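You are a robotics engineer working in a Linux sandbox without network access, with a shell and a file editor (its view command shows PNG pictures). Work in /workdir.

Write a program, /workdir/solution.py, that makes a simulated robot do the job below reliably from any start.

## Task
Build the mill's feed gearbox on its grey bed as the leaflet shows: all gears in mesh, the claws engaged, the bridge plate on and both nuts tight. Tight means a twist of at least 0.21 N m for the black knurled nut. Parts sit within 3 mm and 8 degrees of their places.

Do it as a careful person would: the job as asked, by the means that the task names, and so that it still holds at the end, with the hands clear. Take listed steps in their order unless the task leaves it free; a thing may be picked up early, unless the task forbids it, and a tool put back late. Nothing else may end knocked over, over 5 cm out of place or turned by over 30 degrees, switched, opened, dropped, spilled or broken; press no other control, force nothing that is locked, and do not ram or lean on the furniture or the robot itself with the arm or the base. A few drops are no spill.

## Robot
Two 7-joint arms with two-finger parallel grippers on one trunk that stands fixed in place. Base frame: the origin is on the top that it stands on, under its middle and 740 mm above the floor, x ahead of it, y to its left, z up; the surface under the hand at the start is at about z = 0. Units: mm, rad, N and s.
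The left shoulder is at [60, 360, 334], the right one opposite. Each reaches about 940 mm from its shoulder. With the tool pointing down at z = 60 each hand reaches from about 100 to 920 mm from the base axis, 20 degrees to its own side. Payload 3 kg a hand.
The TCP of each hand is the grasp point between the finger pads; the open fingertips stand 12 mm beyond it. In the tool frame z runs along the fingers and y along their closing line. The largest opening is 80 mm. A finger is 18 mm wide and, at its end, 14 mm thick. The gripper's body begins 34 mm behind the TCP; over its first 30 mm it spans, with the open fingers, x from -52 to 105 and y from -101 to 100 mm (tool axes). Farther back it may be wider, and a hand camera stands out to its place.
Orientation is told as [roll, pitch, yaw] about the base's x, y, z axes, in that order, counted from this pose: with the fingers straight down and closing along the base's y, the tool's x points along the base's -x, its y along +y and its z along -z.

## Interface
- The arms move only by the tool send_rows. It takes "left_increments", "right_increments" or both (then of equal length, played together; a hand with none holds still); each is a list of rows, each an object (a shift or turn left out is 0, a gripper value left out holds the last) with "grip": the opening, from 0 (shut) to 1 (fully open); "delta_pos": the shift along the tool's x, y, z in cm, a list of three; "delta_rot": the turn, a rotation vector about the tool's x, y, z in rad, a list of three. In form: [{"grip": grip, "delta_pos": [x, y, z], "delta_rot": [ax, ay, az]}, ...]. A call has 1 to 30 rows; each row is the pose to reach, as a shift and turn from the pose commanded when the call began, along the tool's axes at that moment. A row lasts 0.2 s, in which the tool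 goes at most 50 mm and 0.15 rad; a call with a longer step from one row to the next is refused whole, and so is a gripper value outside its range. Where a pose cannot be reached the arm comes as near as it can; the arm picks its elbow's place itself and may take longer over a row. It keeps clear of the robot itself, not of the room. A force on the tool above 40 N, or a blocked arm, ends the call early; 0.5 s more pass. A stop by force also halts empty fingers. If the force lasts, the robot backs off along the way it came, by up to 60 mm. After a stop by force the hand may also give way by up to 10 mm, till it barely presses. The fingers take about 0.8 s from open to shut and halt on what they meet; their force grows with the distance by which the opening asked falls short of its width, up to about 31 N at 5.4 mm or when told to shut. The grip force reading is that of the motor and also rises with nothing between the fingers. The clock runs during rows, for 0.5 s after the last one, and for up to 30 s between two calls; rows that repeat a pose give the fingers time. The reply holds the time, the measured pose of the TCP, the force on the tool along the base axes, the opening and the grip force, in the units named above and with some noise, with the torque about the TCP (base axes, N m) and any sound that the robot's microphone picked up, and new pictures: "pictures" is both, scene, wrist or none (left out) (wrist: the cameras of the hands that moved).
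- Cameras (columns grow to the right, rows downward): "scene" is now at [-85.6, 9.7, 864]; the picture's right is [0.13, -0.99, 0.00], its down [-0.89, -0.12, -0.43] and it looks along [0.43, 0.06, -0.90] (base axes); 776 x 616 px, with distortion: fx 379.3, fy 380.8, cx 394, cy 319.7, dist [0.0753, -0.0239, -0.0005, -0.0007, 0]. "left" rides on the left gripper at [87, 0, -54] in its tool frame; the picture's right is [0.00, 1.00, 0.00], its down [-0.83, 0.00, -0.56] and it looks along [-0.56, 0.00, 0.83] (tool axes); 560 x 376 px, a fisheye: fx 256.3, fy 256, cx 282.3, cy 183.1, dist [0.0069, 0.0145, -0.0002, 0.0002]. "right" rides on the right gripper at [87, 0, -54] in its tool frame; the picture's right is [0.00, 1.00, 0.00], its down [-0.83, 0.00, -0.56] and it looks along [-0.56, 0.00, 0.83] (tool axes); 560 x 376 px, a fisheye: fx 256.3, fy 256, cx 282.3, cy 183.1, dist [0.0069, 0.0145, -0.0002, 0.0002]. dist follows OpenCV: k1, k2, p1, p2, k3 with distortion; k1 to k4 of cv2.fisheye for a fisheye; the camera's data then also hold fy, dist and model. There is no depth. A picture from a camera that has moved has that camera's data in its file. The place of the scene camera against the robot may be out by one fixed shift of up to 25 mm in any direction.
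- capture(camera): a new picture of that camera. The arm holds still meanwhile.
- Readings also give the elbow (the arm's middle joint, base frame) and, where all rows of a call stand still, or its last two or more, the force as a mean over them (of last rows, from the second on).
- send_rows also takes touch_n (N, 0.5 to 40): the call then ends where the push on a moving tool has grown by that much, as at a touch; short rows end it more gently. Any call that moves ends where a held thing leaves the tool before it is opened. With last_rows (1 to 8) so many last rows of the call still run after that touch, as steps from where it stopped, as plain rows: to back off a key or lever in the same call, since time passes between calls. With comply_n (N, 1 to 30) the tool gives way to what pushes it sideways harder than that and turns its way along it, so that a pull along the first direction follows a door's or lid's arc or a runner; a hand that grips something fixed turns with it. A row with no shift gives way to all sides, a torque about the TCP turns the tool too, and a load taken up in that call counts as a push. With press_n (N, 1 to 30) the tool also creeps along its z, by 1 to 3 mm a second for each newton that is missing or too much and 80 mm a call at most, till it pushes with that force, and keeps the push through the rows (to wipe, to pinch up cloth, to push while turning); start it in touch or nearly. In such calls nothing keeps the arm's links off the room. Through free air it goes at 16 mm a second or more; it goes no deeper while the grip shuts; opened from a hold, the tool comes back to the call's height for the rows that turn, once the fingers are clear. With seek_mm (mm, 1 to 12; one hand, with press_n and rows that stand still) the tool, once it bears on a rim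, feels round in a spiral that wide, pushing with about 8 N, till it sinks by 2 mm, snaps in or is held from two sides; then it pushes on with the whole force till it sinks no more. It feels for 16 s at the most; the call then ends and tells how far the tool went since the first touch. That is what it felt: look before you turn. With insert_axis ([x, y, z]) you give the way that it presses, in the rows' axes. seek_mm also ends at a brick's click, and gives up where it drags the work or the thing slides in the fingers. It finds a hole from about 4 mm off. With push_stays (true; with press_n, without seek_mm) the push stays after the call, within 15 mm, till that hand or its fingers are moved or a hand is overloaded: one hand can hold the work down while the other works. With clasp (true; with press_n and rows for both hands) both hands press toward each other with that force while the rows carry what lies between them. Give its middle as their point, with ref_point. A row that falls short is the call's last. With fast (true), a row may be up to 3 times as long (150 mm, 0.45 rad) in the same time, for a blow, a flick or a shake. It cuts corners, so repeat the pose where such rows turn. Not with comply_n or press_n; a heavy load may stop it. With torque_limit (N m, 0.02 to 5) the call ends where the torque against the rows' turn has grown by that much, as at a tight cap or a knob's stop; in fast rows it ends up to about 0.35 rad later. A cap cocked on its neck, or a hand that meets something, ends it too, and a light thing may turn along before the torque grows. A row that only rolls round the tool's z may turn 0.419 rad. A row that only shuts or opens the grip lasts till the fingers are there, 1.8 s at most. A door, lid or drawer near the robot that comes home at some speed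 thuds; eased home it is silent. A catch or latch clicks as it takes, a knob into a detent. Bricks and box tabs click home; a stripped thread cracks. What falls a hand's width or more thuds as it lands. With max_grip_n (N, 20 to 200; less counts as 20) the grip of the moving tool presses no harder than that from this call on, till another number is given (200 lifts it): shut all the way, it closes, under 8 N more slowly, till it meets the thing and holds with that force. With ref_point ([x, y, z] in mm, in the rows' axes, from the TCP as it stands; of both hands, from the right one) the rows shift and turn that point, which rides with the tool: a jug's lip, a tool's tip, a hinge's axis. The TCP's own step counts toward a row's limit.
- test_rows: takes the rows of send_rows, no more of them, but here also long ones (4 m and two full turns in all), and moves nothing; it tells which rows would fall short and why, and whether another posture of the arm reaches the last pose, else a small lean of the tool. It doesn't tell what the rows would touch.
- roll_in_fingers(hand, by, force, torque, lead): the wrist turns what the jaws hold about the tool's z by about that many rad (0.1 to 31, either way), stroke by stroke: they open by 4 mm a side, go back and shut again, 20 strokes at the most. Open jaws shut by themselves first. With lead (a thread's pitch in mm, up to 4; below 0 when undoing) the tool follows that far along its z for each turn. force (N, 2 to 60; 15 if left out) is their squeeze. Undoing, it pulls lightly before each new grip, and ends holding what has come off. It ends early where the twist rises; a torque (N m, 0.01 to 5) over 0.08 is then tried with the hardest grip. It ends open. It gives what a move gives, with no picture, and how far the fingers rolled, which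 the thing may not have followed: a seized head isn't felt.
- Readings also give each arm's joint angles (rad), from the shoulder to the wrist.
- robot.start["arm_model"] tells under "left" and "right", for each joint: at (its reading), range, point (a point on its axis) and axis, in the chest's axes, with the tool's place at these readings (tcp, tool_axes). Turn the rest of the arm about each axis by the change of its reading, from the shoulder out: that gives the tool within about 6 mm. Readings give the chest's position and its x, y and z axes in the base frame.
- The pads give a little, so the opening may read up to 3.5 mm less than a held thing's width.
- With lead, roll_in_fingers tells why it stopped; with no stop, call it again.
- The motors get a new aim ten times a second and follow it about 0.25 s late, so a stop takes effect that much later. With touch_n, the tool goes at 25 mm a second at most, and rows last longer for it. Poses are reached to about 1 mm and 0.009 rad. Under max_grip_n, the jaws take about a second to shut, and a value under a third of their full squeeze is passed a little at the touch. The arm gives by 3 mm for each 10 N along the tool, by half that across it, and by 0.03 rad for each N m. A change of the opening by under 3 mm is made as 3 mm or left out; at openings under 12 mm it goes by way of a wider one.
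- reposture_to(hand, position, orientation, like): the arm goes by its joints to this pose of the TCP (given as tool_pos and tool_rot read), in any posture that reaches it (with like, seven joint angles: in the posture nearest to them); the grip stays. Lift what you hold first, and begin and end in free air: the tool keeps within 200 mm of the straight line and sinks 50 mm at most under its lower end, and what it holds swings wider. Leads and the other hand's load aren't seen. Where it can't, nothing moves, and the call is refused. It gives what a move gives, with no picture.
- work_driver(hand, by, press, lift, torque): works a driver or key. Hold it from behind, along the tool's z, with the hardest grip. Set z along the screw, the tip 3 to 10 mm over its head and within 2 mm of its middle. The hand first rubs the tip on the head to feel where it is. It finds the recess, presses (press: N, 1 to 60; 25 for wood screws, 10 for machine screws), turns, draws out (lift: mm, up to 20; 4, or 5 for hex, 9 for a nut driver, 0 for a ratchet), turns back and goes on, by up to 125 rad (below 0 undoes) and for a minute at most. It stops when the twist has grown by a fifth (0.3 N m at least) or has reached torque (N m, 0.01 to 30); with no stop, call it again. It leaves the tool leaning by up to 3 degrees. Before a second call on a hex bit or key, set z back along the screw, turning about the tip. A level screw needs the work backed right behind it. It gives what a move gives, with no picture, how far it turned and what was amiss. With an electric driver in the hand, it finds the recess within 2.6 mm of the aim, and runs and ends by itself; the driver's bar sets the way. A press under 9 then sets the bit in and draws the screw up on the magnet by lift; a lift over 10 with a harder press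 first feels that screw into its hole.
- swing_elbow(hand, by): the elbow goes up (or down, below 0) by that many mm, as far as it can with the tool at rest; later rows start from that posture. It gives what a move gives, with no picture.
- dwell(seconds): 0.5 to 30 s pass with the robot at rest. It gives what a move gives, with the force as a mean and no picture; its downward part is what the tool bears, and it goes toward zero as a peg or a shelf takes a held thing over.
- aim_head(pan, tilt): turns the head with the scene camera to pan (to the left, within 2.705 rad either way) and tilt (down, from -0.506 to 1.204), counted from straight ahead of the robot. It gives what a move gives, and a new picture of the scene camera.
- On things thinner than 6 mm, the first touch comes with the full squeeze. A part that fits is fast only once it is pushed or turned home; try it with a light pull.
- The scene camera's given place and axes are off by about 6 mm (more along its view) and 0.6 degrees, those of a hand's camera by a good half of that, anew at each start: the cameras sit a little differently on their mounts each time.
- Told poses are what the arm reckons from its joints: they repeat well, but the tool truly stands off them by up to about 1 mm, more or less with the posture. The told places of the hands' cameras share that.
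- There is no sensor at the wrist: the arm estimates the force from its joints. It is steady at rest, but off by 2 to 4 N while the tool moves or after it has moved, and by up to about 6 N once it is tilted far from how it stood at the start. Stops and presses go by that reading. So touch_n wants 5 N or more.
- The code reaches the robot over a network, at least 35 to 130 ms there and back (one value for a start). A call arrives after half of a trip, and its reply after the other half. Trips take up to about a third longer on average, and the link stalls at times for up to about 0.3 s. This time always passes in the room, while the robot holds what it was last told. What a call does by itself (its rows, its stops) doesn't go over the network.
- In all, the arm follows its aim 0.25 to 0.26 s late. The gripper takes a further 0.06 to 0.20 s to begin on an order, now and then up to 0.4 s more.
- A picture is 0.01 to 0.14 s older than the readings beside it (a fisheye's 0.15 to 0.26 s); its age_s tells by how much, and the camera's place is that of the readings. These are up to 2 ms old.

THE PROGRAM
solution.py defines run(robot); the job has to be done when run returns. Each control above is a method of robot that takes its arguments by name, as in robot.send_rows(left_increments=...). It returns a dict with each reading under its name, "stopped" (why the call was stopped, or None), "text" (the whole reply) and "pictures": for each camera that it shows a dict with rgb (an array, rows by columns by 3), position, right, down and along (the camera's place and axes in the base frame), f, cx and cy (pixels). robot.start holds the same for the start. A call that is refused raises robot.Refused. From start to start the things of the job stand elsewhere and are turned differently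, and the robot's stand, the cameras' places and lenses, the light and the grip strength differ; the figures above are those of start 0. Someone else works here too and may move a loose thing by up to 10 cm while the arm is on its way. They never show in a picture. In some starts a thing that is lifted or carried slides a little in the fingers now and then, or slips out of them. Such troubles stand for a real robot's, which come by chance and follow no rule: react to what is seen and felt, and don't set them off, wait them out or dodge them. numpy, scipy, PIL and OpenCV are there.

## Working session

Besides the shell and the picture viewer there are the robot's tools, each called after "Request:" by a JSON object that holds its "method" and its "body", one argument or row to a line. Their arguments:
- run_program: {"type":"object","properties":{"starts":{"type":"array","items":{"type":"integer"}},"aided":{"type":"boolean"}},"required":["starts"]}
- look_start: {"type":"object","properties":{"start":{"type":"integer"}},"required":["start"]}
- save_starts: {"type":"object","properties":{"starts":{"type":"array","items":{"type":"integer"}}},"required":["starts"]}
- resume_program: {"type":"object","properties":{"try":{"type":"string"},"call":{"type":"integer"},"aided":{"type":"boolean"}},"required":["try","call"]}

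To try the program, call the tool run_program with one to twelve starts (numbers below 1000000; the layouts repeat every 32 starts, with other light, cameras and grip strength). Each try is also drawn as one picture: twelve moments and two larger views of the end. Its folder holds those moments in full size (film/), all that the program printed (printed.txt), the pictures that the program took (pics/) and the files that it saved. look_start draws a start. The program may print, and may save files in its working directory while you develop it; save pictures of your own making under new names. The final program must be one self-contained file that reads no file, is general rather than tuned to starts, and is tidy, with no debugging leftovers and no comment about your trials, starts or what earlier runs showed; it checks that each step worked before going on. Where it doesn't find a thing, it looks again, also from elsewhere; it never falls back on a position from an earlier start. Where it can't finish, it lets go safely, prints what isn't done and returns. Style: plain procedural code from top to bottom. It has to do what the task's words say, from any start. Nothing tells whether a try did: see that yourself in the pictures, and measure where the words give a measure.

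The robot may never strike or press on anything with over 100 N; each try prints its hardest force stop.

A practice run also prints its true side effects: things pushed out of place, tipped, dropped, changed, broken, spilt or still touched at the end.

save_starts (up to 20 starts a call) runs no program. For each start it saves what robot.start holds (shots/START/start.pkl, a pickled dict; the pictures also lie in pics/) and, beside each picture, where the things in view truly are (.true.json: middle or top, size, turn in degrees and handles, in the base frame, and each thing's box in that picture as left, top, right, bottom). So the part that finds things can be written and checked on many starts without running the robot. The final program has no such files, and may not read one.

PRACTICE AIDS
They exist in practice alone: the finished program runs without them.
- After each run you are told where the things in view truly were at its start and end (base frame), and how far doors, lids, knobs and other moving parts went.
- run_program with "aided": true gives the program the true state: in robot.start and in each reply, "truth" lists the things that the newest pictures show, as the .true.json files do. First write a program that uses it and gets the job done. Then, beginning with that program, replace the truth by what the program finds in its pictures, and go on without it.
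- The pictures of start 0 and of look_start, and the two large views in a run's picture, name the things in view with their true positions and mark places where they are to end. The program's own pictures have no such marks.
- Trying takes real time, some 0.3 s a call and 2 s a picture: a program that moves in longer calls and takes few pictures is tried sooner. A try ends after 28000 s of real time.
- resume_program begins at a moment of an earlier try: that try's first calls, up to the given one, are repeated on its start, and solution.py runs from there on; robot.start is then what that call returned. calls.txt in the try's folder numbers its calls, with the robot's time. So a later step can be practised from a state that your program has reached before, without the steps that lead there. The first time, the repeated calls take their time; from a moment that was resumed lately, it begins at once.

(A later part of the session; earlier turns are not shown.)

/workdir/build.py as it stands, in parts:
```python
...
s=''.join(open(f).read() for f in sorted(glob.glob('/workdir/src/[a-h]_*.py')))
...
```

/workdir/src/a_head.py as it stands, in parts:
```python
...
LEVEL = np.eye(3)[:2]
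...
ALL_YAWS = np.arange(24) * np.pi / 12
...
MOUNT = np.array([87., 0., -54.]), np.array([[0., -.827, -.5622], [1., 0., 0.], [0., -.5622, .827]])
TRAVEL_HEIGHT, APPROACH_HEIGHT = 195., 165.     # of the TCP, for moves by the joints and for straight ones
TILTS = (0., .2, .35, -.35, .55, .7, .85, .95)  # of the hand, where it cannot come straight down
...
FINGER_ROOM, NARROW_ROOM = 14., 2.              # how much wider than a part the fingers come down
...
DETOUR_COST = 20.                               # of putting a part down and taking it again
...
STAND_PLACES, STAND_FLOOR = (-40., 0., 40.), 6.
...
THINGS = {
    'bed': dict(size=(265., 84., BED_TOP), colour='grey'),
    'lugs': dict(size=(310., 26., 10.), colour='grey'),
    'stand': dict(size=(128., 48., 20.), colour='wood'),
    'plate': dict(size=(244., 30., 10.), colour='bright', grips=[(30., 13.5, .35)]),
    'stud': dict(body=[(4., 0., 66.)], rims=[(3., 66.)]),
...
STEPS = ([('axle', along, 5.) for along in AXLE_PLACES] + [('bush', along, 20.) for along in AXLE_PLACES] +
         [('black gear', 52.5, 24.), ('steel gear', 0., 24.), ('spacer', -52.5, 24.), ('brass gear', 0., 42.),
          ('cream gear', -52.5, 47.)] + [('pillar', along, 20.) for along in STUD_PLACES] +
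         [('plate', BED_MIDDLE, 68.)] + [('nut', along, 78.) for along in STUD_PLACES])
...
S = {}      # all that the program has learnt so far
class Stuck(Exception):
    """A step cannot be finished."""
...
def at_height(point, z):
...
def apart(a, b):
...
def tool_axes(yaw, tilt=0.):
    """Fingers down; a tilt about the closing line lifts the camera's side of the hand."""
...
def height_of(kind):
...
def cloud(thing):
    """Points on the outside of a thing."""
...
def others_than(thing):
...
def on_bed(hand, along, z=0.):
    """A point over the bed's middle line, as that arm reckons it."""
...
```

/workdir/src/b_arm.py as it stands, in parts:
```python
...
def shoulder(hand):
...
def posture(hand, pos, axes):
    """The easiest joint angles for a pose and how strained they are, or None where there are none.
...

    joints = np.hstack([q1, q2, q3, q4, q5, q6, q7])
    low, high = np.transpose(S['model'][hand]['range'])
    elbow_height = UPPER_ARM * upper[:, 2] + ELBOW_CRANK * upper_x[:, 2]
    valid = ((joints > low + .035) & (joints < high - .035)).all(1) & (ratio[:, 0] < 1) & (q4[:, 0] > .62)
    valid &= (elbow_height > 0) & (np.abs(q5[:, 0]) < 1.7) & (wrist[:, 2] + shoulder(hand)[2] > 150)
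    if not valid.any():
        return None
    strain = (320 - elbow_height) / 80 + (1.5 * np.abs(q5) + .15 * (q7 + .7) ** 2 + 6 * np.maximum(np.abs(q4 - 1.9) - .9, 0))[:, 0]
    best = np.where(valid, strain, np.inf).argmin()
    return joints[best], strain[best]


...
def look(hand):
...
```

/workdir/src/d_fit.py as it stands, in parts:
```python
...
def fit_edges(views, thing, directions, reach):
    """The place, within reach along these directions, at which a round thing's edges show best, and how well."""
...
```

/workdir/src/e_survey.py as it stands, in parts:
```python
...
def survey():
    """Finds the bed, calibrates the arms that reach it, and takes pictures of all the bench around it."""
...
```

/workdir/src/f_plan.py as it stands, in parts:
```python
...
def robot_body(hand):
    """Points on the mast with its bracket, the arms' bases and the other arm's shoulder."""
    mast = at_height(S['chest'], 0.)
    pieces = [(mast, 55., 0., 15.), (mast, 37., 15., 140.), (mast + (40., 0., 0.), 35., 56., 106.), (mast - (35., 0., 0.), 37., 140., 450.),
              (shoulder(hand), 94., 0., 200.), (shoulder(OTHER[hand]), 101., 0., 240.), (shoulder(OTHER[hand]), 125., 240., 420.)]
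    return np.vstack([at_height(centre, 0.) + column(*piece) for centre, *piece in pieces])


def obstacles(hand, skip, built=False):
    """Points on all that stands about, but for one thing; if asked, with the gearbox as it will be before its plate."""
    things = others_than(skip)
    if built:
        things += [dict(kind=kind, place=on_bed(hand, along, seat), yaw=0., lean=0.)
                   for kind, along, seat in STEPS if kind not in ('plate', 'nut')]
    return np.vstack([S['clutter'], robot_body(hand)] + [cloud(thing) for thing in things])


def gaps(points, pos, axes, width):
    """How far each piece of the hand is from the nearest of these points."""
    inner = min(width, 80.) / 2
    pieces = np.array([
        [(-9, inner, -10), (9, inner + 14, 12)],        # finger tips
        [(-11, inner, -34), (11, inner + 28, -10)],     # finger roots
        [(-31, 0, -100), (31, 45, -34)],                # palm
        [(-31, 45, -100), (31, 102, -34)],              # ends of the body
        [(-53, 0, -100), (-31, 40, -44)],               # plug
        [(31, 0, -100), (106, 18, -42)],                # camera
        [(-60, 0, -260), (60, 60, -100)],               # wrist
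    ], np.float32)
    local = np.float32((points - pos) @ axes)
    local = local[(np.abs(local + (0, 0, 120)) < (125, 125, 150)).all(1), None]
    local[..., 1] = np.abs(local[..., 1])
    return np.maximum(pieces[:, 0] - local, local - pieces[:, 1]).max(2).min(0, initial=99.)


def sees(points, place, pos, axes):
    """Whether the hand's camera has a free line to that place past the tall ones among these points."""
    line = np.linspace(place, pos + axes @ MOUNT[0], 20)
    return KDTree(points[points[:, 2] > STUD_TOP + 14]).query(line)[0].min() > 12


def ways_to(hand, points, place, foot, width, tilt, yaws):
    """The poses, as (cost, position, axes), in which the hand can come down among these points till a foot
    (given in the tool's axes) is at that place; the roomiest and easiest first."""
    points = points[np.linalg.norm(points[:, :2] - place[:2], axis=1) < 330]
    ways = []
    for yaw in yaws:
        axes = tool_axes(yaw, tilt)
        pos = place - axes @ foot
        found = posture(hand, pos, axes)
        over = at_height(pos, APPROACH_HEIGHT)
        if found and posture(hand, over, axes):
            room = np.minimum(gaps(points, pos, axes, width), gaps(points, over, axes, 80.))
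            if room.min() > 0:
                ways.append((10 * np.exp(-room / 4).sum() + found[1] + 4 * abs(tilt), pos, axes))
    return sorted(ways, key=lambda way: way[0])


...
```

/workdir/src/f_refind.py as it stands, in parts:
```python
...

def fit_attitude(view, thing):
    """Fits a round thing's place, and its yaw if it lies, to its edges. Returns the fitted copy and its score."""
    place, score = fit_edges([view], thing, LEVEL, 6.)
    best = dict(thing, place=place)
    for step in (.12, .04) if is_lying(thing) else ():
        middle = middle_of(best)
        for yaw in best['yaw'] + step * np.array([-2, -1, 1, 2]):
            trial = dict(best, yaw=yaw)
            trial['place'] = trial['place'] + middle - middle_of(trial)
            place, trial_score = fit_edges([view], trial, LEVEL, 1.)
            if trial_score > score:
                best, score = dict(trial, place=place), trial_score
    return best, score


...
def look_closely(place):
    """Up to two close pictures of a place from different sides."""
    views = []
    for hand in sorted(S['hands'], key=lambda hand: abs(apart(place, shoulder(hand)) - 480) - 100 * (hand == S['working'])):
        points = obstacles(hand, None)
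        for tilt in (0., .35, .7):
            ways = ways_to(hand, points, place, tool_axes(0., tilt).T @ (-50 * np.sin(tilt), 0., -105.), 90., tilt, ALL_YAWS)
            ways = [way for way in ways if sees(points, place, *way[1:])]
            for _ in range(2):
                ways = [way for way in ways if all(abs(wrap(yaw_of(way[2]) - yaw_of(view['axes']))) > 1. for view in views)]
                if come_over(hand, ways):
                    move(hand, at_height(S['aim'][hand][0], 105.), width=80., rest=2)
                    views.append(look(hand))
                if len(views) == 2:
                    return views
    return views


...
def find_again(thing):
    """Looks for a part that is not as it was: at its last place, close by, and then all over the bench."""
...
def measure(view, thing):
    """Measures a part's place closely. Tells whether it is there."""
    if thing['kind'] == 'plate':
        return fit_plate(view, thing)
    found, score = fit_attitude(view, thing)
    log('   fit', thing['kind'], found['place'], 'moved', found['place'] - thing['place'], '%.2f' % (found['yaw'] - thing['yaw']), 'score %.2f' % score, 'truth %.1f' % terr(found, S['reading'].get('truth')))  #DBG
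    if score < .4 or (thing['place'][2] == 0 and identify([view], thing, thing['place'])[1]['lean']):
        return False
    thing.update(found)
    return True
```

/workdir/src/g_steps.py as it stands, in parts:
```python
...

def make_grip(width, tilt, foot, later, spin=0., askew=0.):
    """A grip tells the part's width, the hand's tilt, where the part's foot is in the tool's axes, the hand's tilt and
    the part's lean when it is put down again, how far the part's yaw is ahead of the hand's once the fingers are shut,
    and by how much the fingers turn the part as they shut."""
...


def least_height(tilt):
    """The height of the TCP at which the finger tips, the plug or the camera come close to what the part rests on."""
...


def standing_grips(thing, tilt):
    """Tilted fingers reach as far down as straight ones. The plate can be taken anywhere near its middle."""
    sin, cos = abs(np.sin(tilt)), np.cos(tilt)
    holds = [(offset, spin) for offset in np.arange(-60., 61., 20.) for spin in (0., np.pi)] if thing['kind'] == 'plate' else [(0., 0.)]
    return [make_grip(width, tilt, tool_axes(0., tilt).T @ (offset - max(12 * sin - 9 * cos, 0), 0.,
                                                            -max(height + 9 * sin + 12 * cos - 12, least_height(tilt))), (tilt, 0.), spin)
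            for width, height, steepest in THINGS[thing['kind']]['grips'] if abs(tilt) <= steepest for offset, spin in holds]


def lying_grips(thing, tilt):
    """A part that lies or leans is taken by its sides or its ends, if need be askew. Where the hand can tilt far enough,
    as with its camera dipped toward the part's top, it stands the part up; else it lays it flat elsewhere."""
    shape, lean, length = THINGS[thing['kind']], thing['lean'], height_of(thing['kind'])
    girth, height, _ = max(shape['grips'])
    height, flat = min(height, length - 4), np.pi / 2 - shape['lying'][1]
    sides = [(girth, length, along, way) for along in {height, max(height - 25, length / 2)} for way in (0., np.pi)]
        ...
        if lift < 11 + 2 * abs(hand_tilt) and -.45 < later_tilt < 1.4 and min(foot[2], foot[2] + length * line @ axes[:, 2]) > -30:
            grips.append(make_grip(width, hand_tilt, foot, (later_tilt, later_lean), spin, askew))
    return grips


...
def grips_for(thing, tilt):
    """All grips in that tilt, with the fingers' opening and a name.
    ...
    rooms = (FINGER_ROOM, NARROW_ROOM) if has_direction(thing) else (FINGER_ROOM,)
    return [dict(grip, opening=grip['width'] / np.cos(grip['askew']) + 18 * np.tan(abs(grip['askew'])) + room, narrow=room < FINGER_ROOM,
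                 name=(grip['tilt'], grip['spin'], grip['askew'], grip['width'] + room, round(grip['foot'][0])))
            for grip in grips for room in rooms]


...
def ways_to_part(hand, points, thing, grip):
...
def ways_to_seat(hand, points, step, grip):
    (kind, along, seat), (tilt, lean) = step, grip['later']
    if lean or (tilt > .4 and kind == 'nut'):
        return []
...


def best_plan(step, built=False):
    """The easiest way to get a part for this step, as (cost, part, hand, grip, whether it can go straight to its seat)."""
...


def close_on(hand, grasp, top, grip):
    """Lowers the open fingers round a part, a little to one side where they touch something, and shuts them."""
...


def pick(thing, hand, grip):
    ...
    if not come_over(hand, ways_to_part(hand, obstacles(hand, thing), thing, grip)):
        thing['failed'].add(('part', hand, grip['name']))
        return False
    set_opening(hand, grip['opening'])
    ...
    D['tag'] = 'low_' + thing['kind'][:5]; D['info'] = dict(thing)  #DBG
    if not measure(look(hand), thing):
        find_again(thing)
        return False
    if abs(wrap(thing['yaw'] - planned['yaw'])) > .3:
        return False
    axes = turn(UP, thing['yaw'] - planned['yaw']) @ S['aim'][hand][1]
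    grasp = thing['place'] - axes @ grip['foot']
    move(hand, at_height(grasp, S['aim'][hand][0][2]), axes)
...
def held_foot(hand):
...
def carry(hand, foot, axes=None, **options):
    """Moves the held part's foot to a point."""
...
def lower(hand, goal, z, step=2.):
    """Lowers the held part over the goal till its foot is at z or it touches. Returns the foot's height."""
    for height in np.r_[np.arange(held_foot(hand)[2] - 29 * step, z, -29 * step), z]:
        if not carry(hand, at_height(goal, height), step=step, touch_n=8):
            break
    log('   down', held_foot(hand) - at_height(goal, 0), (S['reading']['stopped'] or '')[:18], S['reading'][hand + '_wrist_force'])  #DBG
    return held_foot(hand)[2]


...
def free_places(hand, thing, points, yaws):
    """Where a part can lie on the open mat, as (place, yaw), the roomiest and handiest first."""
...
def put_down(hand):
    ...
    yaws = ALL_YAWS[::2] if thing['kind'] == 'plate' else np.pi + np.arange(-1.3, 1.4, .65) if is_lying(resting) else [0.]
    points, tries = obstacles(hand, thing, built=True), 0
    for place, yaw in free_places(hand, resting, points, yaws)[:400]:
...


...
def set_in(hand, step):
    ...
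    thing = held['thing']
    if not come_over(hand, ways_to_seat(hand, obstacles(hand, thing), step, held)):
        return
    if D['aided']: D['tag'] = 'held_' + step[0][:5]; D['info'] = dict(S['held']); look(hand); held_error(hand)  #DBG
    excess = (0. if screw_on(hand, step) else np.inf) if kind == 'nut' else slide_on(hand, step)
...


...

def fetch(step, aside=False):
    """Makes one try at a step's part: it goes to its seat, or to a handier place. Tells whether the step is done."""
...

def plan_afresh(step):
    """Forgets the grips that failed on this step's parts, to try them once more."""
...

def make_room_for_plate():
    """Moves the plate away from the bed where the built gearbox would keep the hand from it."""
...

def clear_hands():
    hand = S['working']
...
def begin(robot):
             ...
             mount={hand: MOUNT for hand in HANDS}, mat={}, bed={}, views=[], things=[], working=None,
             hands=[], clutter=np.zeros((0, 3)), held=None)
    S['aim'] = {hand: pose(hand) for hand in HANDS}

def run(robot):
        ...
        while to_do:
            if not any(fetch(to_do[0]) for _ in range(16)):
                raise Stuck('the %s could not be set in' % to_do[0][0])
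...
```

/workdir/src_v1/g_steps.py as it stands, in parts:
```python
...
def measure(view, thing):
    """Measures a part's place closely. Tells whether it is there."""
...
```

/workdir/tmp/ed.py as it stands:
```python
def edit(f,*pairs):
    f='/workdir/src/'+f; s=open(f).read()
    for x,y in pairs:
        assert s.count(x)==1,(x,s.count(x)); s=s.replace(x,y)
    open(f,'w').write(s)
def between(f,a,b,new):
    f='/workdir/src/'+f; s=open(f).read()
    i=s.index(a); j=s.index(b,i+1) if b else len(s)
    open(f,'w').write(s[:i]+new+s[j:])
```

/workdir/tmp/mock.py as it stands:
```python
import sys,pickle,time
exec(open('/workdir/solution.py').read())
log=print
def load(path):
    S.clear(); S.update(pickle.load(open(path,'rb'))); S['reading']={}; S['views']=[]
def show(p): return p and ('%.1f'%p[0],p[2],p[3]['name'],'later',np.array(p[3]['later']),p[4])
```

```bash
cd /workdir && cat > tmp/e1.py <<'E'
exec(open('/workdir/tmp/ed.py').read())
edit('f_plan.py',("(mast + (40., 0., 0.), 35., 56., 106.), ",""),("Points on the mast with its bracket, the","Points on the mast, the"),
 ("""        if found and posture(hand, over, axes):
""","""        higher = found and sees_past_mast(place, pos, axes) and posture(hand, over, axes)
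        if higher:
"""),("+ found[1] + 4 * abs(tilt)","+ max(found[1], higher[1]) + 4 * abs(tilt)"))
between('f_plan.py','def sees(','def ways_to(','''def sees_past_mast(place, pos, axes):
    """Whether the bracket on the mast leaves the hand's camera a free line to that place."""
    line = np.linspace(place, pos + axes @ MOUNT[0], 12)[3:] - S['chest']
    return not (np.abs(line[:, :2]) < BRACKET).all(1).any()


''')
between('f_plan.py','def obstacles(','def gaps(','''def obstacles(hand, skip, steps=()):
    """Points on all that stands about, but for one thing, and on the parts of these steps as they will sit."""
    seated = [dict(kind=kind, place=on_bed(hand, along, seat), yaw=S['bed'][hand][2], lean=0.) for kind, along, seat in steps]
    return np.vstack([S['clutter'], robot_body(hand)] + [cloud(thing) for thing in others_than(skip) + seated])


''')
edit('f_refind.py',("            ways = [way for way in ways if sees(points, place, *way[1:])]\n",""),
  ("fit_edges([view], thing, LEVEL, 6.)","fit_edges([view], thing, LEVEL, reach)"),("def fit_attitude(view, thing):","def fit_attitude(view, thing, reach=6.):"),
  ("found, score = fit_attitude(view, thing)","found, score = fit_attitude(view, thing, 11. if thing['lean'] else 6.)"))
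edit('a_head.py',("TRAVEL_HEIGHT, APPROACH","BRACKET = (80., 36.)                            # how far the mast's bracket hides the bench, ahead and sideways\nTRAVEL_HEIGHT, APPROACH"))
edit('b_arm.py',("""    strain = (320 - elbow_height) / 80 + (1.5 * np.abs(q5) + .15 * (q7 + .7) ** 2 + 6 * np.maximum(np.abs(q4 - 1.9) - .9, 0))[:, 0]
""","""    twisted = np.abs(q5) * (1.5 + 200 * np.maximum(q4 - 2.9, 0))
    strain = (320 - elbow_height) / 80 + (twisted + .15 * (q7 + .7) ** 2 + 6 * np.maximum(np.abs(q4 - 1.9) - .9, 0))[:, 0]
"""))
between('g_steps.py','def make_grip(','def least_height(','''def make_grip(width, tilt, foot, later, spin=0., askew=0., risk=0.):
    """A grip tells the part's width, the hand's tilt, where the part's foot is in the tool's axes, the hand's tilt and
    the part's lean when it is put down again, how far the part's yaw is ahead of the hand's once the fingers are shut,
    by how much the fingers turn the part as they shut, and a cost for how unsure it is."""
    return dict(width=width, tilt=tilt, foot=foot, later=later, spin=spin, askew=askew, risk=risk + 10 * abs(askew))


''')
between('g_steps.py','def standing_grips(','def lying_grips(','''def standing_grips(thing, tilt):
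    """Tilted fingers reach as far down as straight ones. A tall part can also be taken by its very top,
    and the plate anywhere near its middle."""
    kind, sin, cos = thing['kind'], abs(np.sin(tilt)), np.cos(tilt)
    holds = [(width, height, 0.) for width, height, steepest in THINGS[kind]['grips'] if abs(tilt) <= steepest]
    if height_of(kind) > 40 and abs(tilt) < .4:
        holds.append((holds[0][0], height_of(kind) + 3, 12.))
    shifts = [(offset, spin) for offset in np.arange(-60., 61., 20.) for spin in (0., np.pi)] if kind == 'plate' else [(0., 0.)]
    return [make_grip(width, tilt, tool_axes(0., tilt).T @ (offset - max(12 * sin - 9 * cos, 0), 0.,
                                                            -max(height + 9 * sin + 12 * cos - 12, least_height(tilt))),
                      (tilt, 0.), spin, risk=risk + .08 * abs(offset))
            for width, height, risk in holds for offset, spin in shifts]


''')
edit('g_steps.py',("""+ room, narrow=room < FINGER_ROOM,
                 name=""","""+ room,
                 risk=grip['risk'] + 6 * (room < FINGER_ROOM), name="""),
 ("(later_tilt, later_lean), spin, askew))","(later_tilt, later_lean), spin, askew, .08 * abs(foot[0])))"),
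 ("points, tries = obstacles(hand, thing, built=True), 0","points, tries = obstacles(hand, thing, STEPS[:-3]), 0"))
between('g_steps.py','def best_plan(','def close_on(','''def best_plan(step, parts, after=()):
    """The easiest way to get one of these parts for a step, now or after other steps,
    as (cost, part, hand, grip, whether it can go straight to its seat)."""
    choices = [(hand, thing, obstacles(hand, thing, after)) for hand in S['hands'] for thing in parts]
    plans = []
    for tilt in TILTS:
        for hand, thing, points in choices:
            for grip in grips_for(thing, tilt):
                at_part = [] if ('part', hand, grip['name']) in thing['failed'] else ways_to_part(hand, points, thing, grip)
                if at_part:
                    at_seat = ways_to_seat(hand, points, step, grip)
                    cost = at_part[0][0] + grip['risk'] + sum(5 + 10 * (name[1] == grip['spin']) for _, _, name in thing['failed'])
                    cost += min(at_seat[0][0], DETOUR_COST) / 2 if at_seat else DETOUR_COST * (1 + grip['later'][1])
                    plans.append((cost, thing, hand, grip, bool(at_seat)))
        if plans and min(plan[0] for plan in plans) < .5 * DETOUR_COST + 14 * abs(tilt):
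            break
    return min(plans, key=lambda plan: plan[0], default=None)


''')
E
grep -n "'seat'" src/*.py
```

```text
src/g_steps.py:94:                    at_seat = [] if ('seat', hand, grip['name']) in thing['failed'] else ways_to_seat(hand, points, step, grip)
```

```bash
cd /workdir && cat >> tmp/e1.py <<'E'
edit('g_steps.py',("at_part = [] if ('part', hand, grip['name']) in thing['failed']","at_part = [] if (hand, grip['name']) in thing['failed']"),
 ("for _, _, name in thing['failed'])","for _, name in thing['failed'])"),
 ("""        thing['failed'].add(('part', hand, grip['name']))
        return False""","""        thing['failed'].add((hand, grip['name']))
        return False"""),
 ("""        thing['failed'].add(('part', hand, grip['name']))
        empty""","""        thing['failed'].add((hand, grip['name']))
        empty"""),
 ("""    if not measure(look(hand), thing):
        find_again(thing)
        return False
""","""    if not measure(look(hand), thing):
        failed = thing['failed'] | {(hand, grip['name'])}
        find_again(thing)
        if apart(thing['place'], planned['place']) < 12:
            thing['failed'] = failed
        return False
"""),
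 ("    if lean or (tilt > .4 and kind == 'nut'):","    if lean or (tilt > .4 and kind == 'nut') or (step, hand, tilt) in S['unreached']:"),
 ("""step, held)):
        return
""","""step, held)):
        return S['unreached'].add((step, hand, held['later'][0]))
"""),
 ("held=None)\n","held=None, unreached=set())\n"),
 ("""    for height in np.r_[np.arange(held_foot(hand)[2] - 29 * step, z, -29 * step), z]:
        if not carry(hand, at_height(goal, height), step=step, touch_n=8):
            break
""","""    touched_at = np.inf
    for _ in range(8):
        height = max(held_foot(hand)[2] - 29 * step, z)
        arrived = carry(hand, at_height(goal, height), step=step, touch_n=8)
        if held_foot(hand)[2] < z + 3 and (height == z or not arrived) or not arrived and touched_at < held_foot(hand)[2] + 1.5:
            break
        if not arrived:
            touched_at = held_foot(hand)[2]
            carry(hand, at_height(goal, touched_at + 2))
"""),
 ('''till its foot is at z or it touches. Returns the foot's height."""''','''till its foot is at z, or it touches twice at one height. Returns the foot's height."""'''))
between('g_steps.py','def fetch(','    cost, thing, hand','''def loose_parts(kind):
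    return [thing for thing in S['things'] if thing['kind'] == kind and thing['loose']]


def fetch(step, parts, aside=False):
    """Makes one try at one of these parts: it goes to its seat, or to a handier place. One that has gone astray
    comes first, since it may be in the way. Tells whether the step is done."""
    astray = [thing for thing in parts if thing['lean'] or thing['place'][2] > STAND_FLOOR]
    plan = best_plan(step, astray) or best_plan(step, parts)
    if plan is None:
        return plan_afresh(step, parts)
''')
between('g_steps.py','def plan_afresh(','def clear_hands(','''def plan_afresh(step, parts):
    """Forgets the ways that failed with these parts, to try them once more."""
    if not any(thing['failed'] for thing in parts):
        raise Stuck('no way to take the ' + step[0])
    for thing in parts:
        thing['failed'] = set()
    S['unreached'].clear()
    return False


def make_room():
    """Moves those parts to an open place that the growing gearbox would keep the hand from."""
    last_steps = {step[0]: number for number, step in enumerate(STEPS) if step[0] != 'axle'}
    for kind, number in last_steps.items():
        for thing in loose_parts(kind):
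            for _ in range(4):
                later = best_plan(STEPS[number], [thing], STEPS[:number])
                if not later or later[0] > 1.5 * DETOUR_COST: log('later', kind, thing['place'], later and later[0])  #DBG
                if later and later[0] < 1.5 * DETOUR_COST or best_plan(STEPS[number], [thing]) is None:
                    break
                fetch(STEPS[number], [thing], aside=True)


''')
edit('g_steps.py',("make_room_for_plate()","make_room()"),("fetch(to_do[0]) for","fetch(to_do[0], loose_parts(to_do[0][0])) for"))
E
python3 tmp/e1.py; python3 build.py dbg
cat > tmp/seq.py <<'E'
exec(open('/workdir/tmp/mock.py').read())
import glob,re,collections
L=collections.defaultdict(list)
for f in sorted(glob.glob('/workdir/runs/0[3-9]*/survey.state')):
    m=re.search(r'runs/(\d+)_start(\d+)',f); L[int(m[2])%32].append(f)
def d(p,th): return '%s %s '%(th['kind'][:6],th['place'][:2].round())+('NONE' if p is None else '%.0f %s t%.2f%s'%(p[0],p[2][0],p[3]['tilt'],'' if p[4] else ' detour'))
for k in ([int(a) for a in sys.argv[1:]] or sorted(L)):
    load(L[k][-1]); S['held']=None; S['unreached']=set(); out=[]; t0=time.time()
    for kind,n in {s[0]:n for n,s in enumerate(STEPS) if s[0]!='axle'}.items():
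        for th in loose_parts(kind):
            p=best_plan(STEPS[n],[th],STEPS[:n])
            if not p or p[0]>30:
                now=best_plan(STEPS[n],[th]); out.append('EARLY '+d(p,th)+' now '+d(now,th))
                if now: th['place']=free_places(now[2],th,obstacles(now[2],th,STEPS[:-3]),[0.])[0][0]; th['yaw']=0.
    for step in STEPS:
        p=best_plan(step,loose_parts(step[0])); th=p[1] if p else loose_parts(step[0])[0]
        if not p or p[0]>16 or not p[4]: out.append(d(p,th))
        th.update(place=on_bed(S['hands'][0],step[1],step[2]),yaw=S['bed'][S['hands'][0]][2],loose=False)
    print('L%d'%k,'%.0fs'%(time.time()-t0),'; '.join(out),flush=True)
E
python3 tmp/seq.py
```

```text
1716 lines
L0 11s spacer [242. -95.] 21 l t0.70
L1 10s 
L2 11s steel  [  46. -198.] 25 l t-0.35 detour
L3 10s 
L4 11s EARLY plate [340. -57.] NONE now plate [340. -57.] 19 r t0.00
L5 13s EARLY plate [340. -50.] NONE now plate [340. -50.] 20 r t0.00; steel  [ 168. -222.] 25 l t-0.35 detour; brass  [ 196. -340.] 29 r t0.85 detour
L6 10s 
L7 12s steel  [ 236. -311.] 24 r t0.70 detour
L8 10s 
L9 9s 
L10 10s 
L11 13s 
L12 13s EARLY spacer [184. 289.] NONE now spacer [184. 289.] 34 l t0.70; EARLY pillar [216. 377.] NONE now pillar [216. 377.] NONE; pillar [216. 377.] NONE
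L13 11s steel  [ 208. -397.] 25 r t0.85 detour
L14 11s 
L15 11s EARLY bush [136. 255.] NONE now bush [136. 255.] NONE; bush [136. 255.] 17 l t0.85
L16 10s steel  [ 176. -230.] 23 l t-0.35 detour
L17 10s EARLY steel  [ 160. -465.] 31 r t0.85 detour now steel  [ 160. -465.] 17 r t0.85; EARLY plate [ 354. -167.] NONE now plate [ 354. -167.] 7 l t0.00
```

```bash
cd /workdir && cat > tmp/t.py <<'E'
exec(open('/workdir/tmp/mock.py').read())
load('/workdir/runs/040_start108/survey.state'); S['unreached']=set()
th=[t for t in S['things'] if t['kind']=='pillar' and t['place'][0]<230][0]
print(th['place'],[ (t['kind'],t['place'].round()) for t in S['things'] if apart(t['place'],th['place'])<190], shoulder('left'))
for hand in S['hands']:
  body=robot_body(hand); rest=np.vstack([cloud(t) for t in others_than(th)])
  for tilt in (-.5,-.42,-.35,-.2,-.1,0,.2,.35,.55,.7,.85,.95,1.1):
    best=[]
    for g in grips_for(th,tilt) or standing_grips(th,.95):
      if 'opening' not in g: continue
      for yaw in np.arange(0,6.28,.05):
        axes=tool_axes(yaw,g['tilt']); pos=th['place']-axes@g['foot']
        if not(posture(hand,pos,axes) and posture(hand,at_height(pos,165),axes)): continue
        a=gaps(rest,pos,axes,g['opening']); b=gaps(body,pos,axes,g['opening']); c=gaps(body,at_height(pos,165),axes,80.)
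        best.append((round(float(min(a.min(),b.min(),c.min())),1),round(yaw,2),round(pos[2]),'things %.0f/%d body %.0f/%d over %.0f/%d'%(a.min(),a.argmin(),b.min(),b.argmin(),c.min(),c.argmin())))
    print(hand,tilt,max(best,default=None))
E
python3 tmp/t.py
```

```text
[216.   377.15   0.  ] [('bed', array([267., 250.,   0.])), ('lugs', array([267., 250.,   0.])), ('stud', array([267., 357.,  20.])), ('stand', array([254., 539.,   0.])), ('axle', array([245., 500.,   6.])), ('axle', array([254., 539.,   6.])), ('bush', array([120., 477.,   0.])), ('pillar', array([340., 459.,   0.])), ('pillar', array([216., 377.,   0.])), ('spacer', array([184., 289.,   0.]))] [ 60.2 360.1 333.8]
left -0.5 (-7.7, np.float64(3.05), 45, 'things -8/2 body 26/4 over 38/2')
left -0.42 None
left -0.35 None
left -0.2 None
left -0.1 None
left 0 None
left 0.2 None
left 0.35 None
left 0.55 (-4.5, np.float64(0.6), 45, 'things -5/3 body 3/5 over 26/0')
left 0.7 (-2.9, np.float64(1.1), 45, 'things -3/3 body -0/3 over 7/3')
left 0.85 (-4.5, np.float64(0.6), 45, 'things -5/3 body 17/5 over 34/0')
left 0.95 (-4.6, np.float64(5.9), 44, 'things -5/2 body 26/5 over 38/1')
left 1.1 None
right -0.5 (-5.1, np.float64(2.75), 45, 'things -5/5 body 13/4 over 2/4')
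right -0.42 (-3.9, np.float64(3.1), 45, 'things -4/2 body 19/4 over 5/4')
right -0.35 (1.0, np.float64(3.2), 53, 'things 1/5 body 19/4 over 3/4')
right -0.2 (-6.7, np.float64(3.25), 53, 'things 3/5 body 9/6 over -7/4')
right -0.1 (-13.6, np.float64(3.25), 52, 'things 3/5 body -9/6 over -14/6')
right 0 (-19.7, np.float64(6.2), 51, 'things 9/4 body -20/6 over -20/6')
right 0.2 (-6.3, np.float64(0.05), 53, 'things 0/4 body -4/5 over -6/5')
right 0.35 (-5.6, np.float64(0.0), 53, 'things -6/4 body -1/5 over -5/5')
right 0.55 (-6.3, np.float64(5.95), 45, 'things -6/2 body -2/5 over -6/5')
right 0.7 (-6.3, np.float64(5.95), 45, 'things -6/2 body 3/5 over -6/5')
right 0.85 (-4.6, np.float64(5.9), 45, 'things -5/2 body 14/5 over -1/5')
right 0.95 (-4.6, np.float64(5.9), 44, 'things -5/2 body 18/5 over 9/5')
right 1.1 None
```

```bash
cd /workdir && cat > tmp/e1.py <<'E'
exec(open('/workdir/tmp/ed.py').read())
between('f_plan.py','def ways_to(','# ------------','''def ways_to(hand, points, place, foot, width, tilt, yaws):
    """The poses, as (cost, position, axes), in which the hand can come down among these points till a foot
    (given in the tool's axes) is at that place; the roomiest and easiest first. Near misses are tried a little turned."""
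    points = points[np.linalg.norm(points[:, :2] - place[:2], axis=1) < 330]
    ways, near_misses = [], []
    for yaw in yaws:
        axes = tool_axes(yaw, tilt)
        pos = place - axes @ foot
        over = at_height(pos, APPROACH_HEIGHT)
        low = sees_past_mast(place, pos, axes) and posture(hand, pos, axes)
        high = low and posture(hand, over, axes)
        if high:
            room = np.minimum(gaps(points, pos, axes, width), gaps(points, over, axes, 80.))
            if room.min() > 0:
                ways.append((10 * np.exp(-room / 4).sum() + max(low[1], high[1]) + 4 * abs(tilt), pos, axes))
            elif room.min() > -5 and yaws is ALL_YAWS:
                near_misses += [yaw + change for change in (-.1, -.05, .05, .1)]
    if near_misses and not ways:
        return ways_to(hand, points, place, foot, width, tilt, near_misses)
    return sorted(ways, key=lambda way: way[0])


''')
E
python3 tmp/e1.py; python3 build.py dbg; python3 tmp/seq.py 12 15
```

```text
1720 lines
L12 12s EARLY spacer [184. 289.] NONE now spacer [184. 289.] 34 l t0.70; EARLY pillar [216. 377.] NONE now pillar [216. 377.] 40 r t-0.35
L15 11s EARLY bush [136. 255.] NONE now bush [136. 255.] NONE; bush [136. 255.] 17 l t0.85
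```

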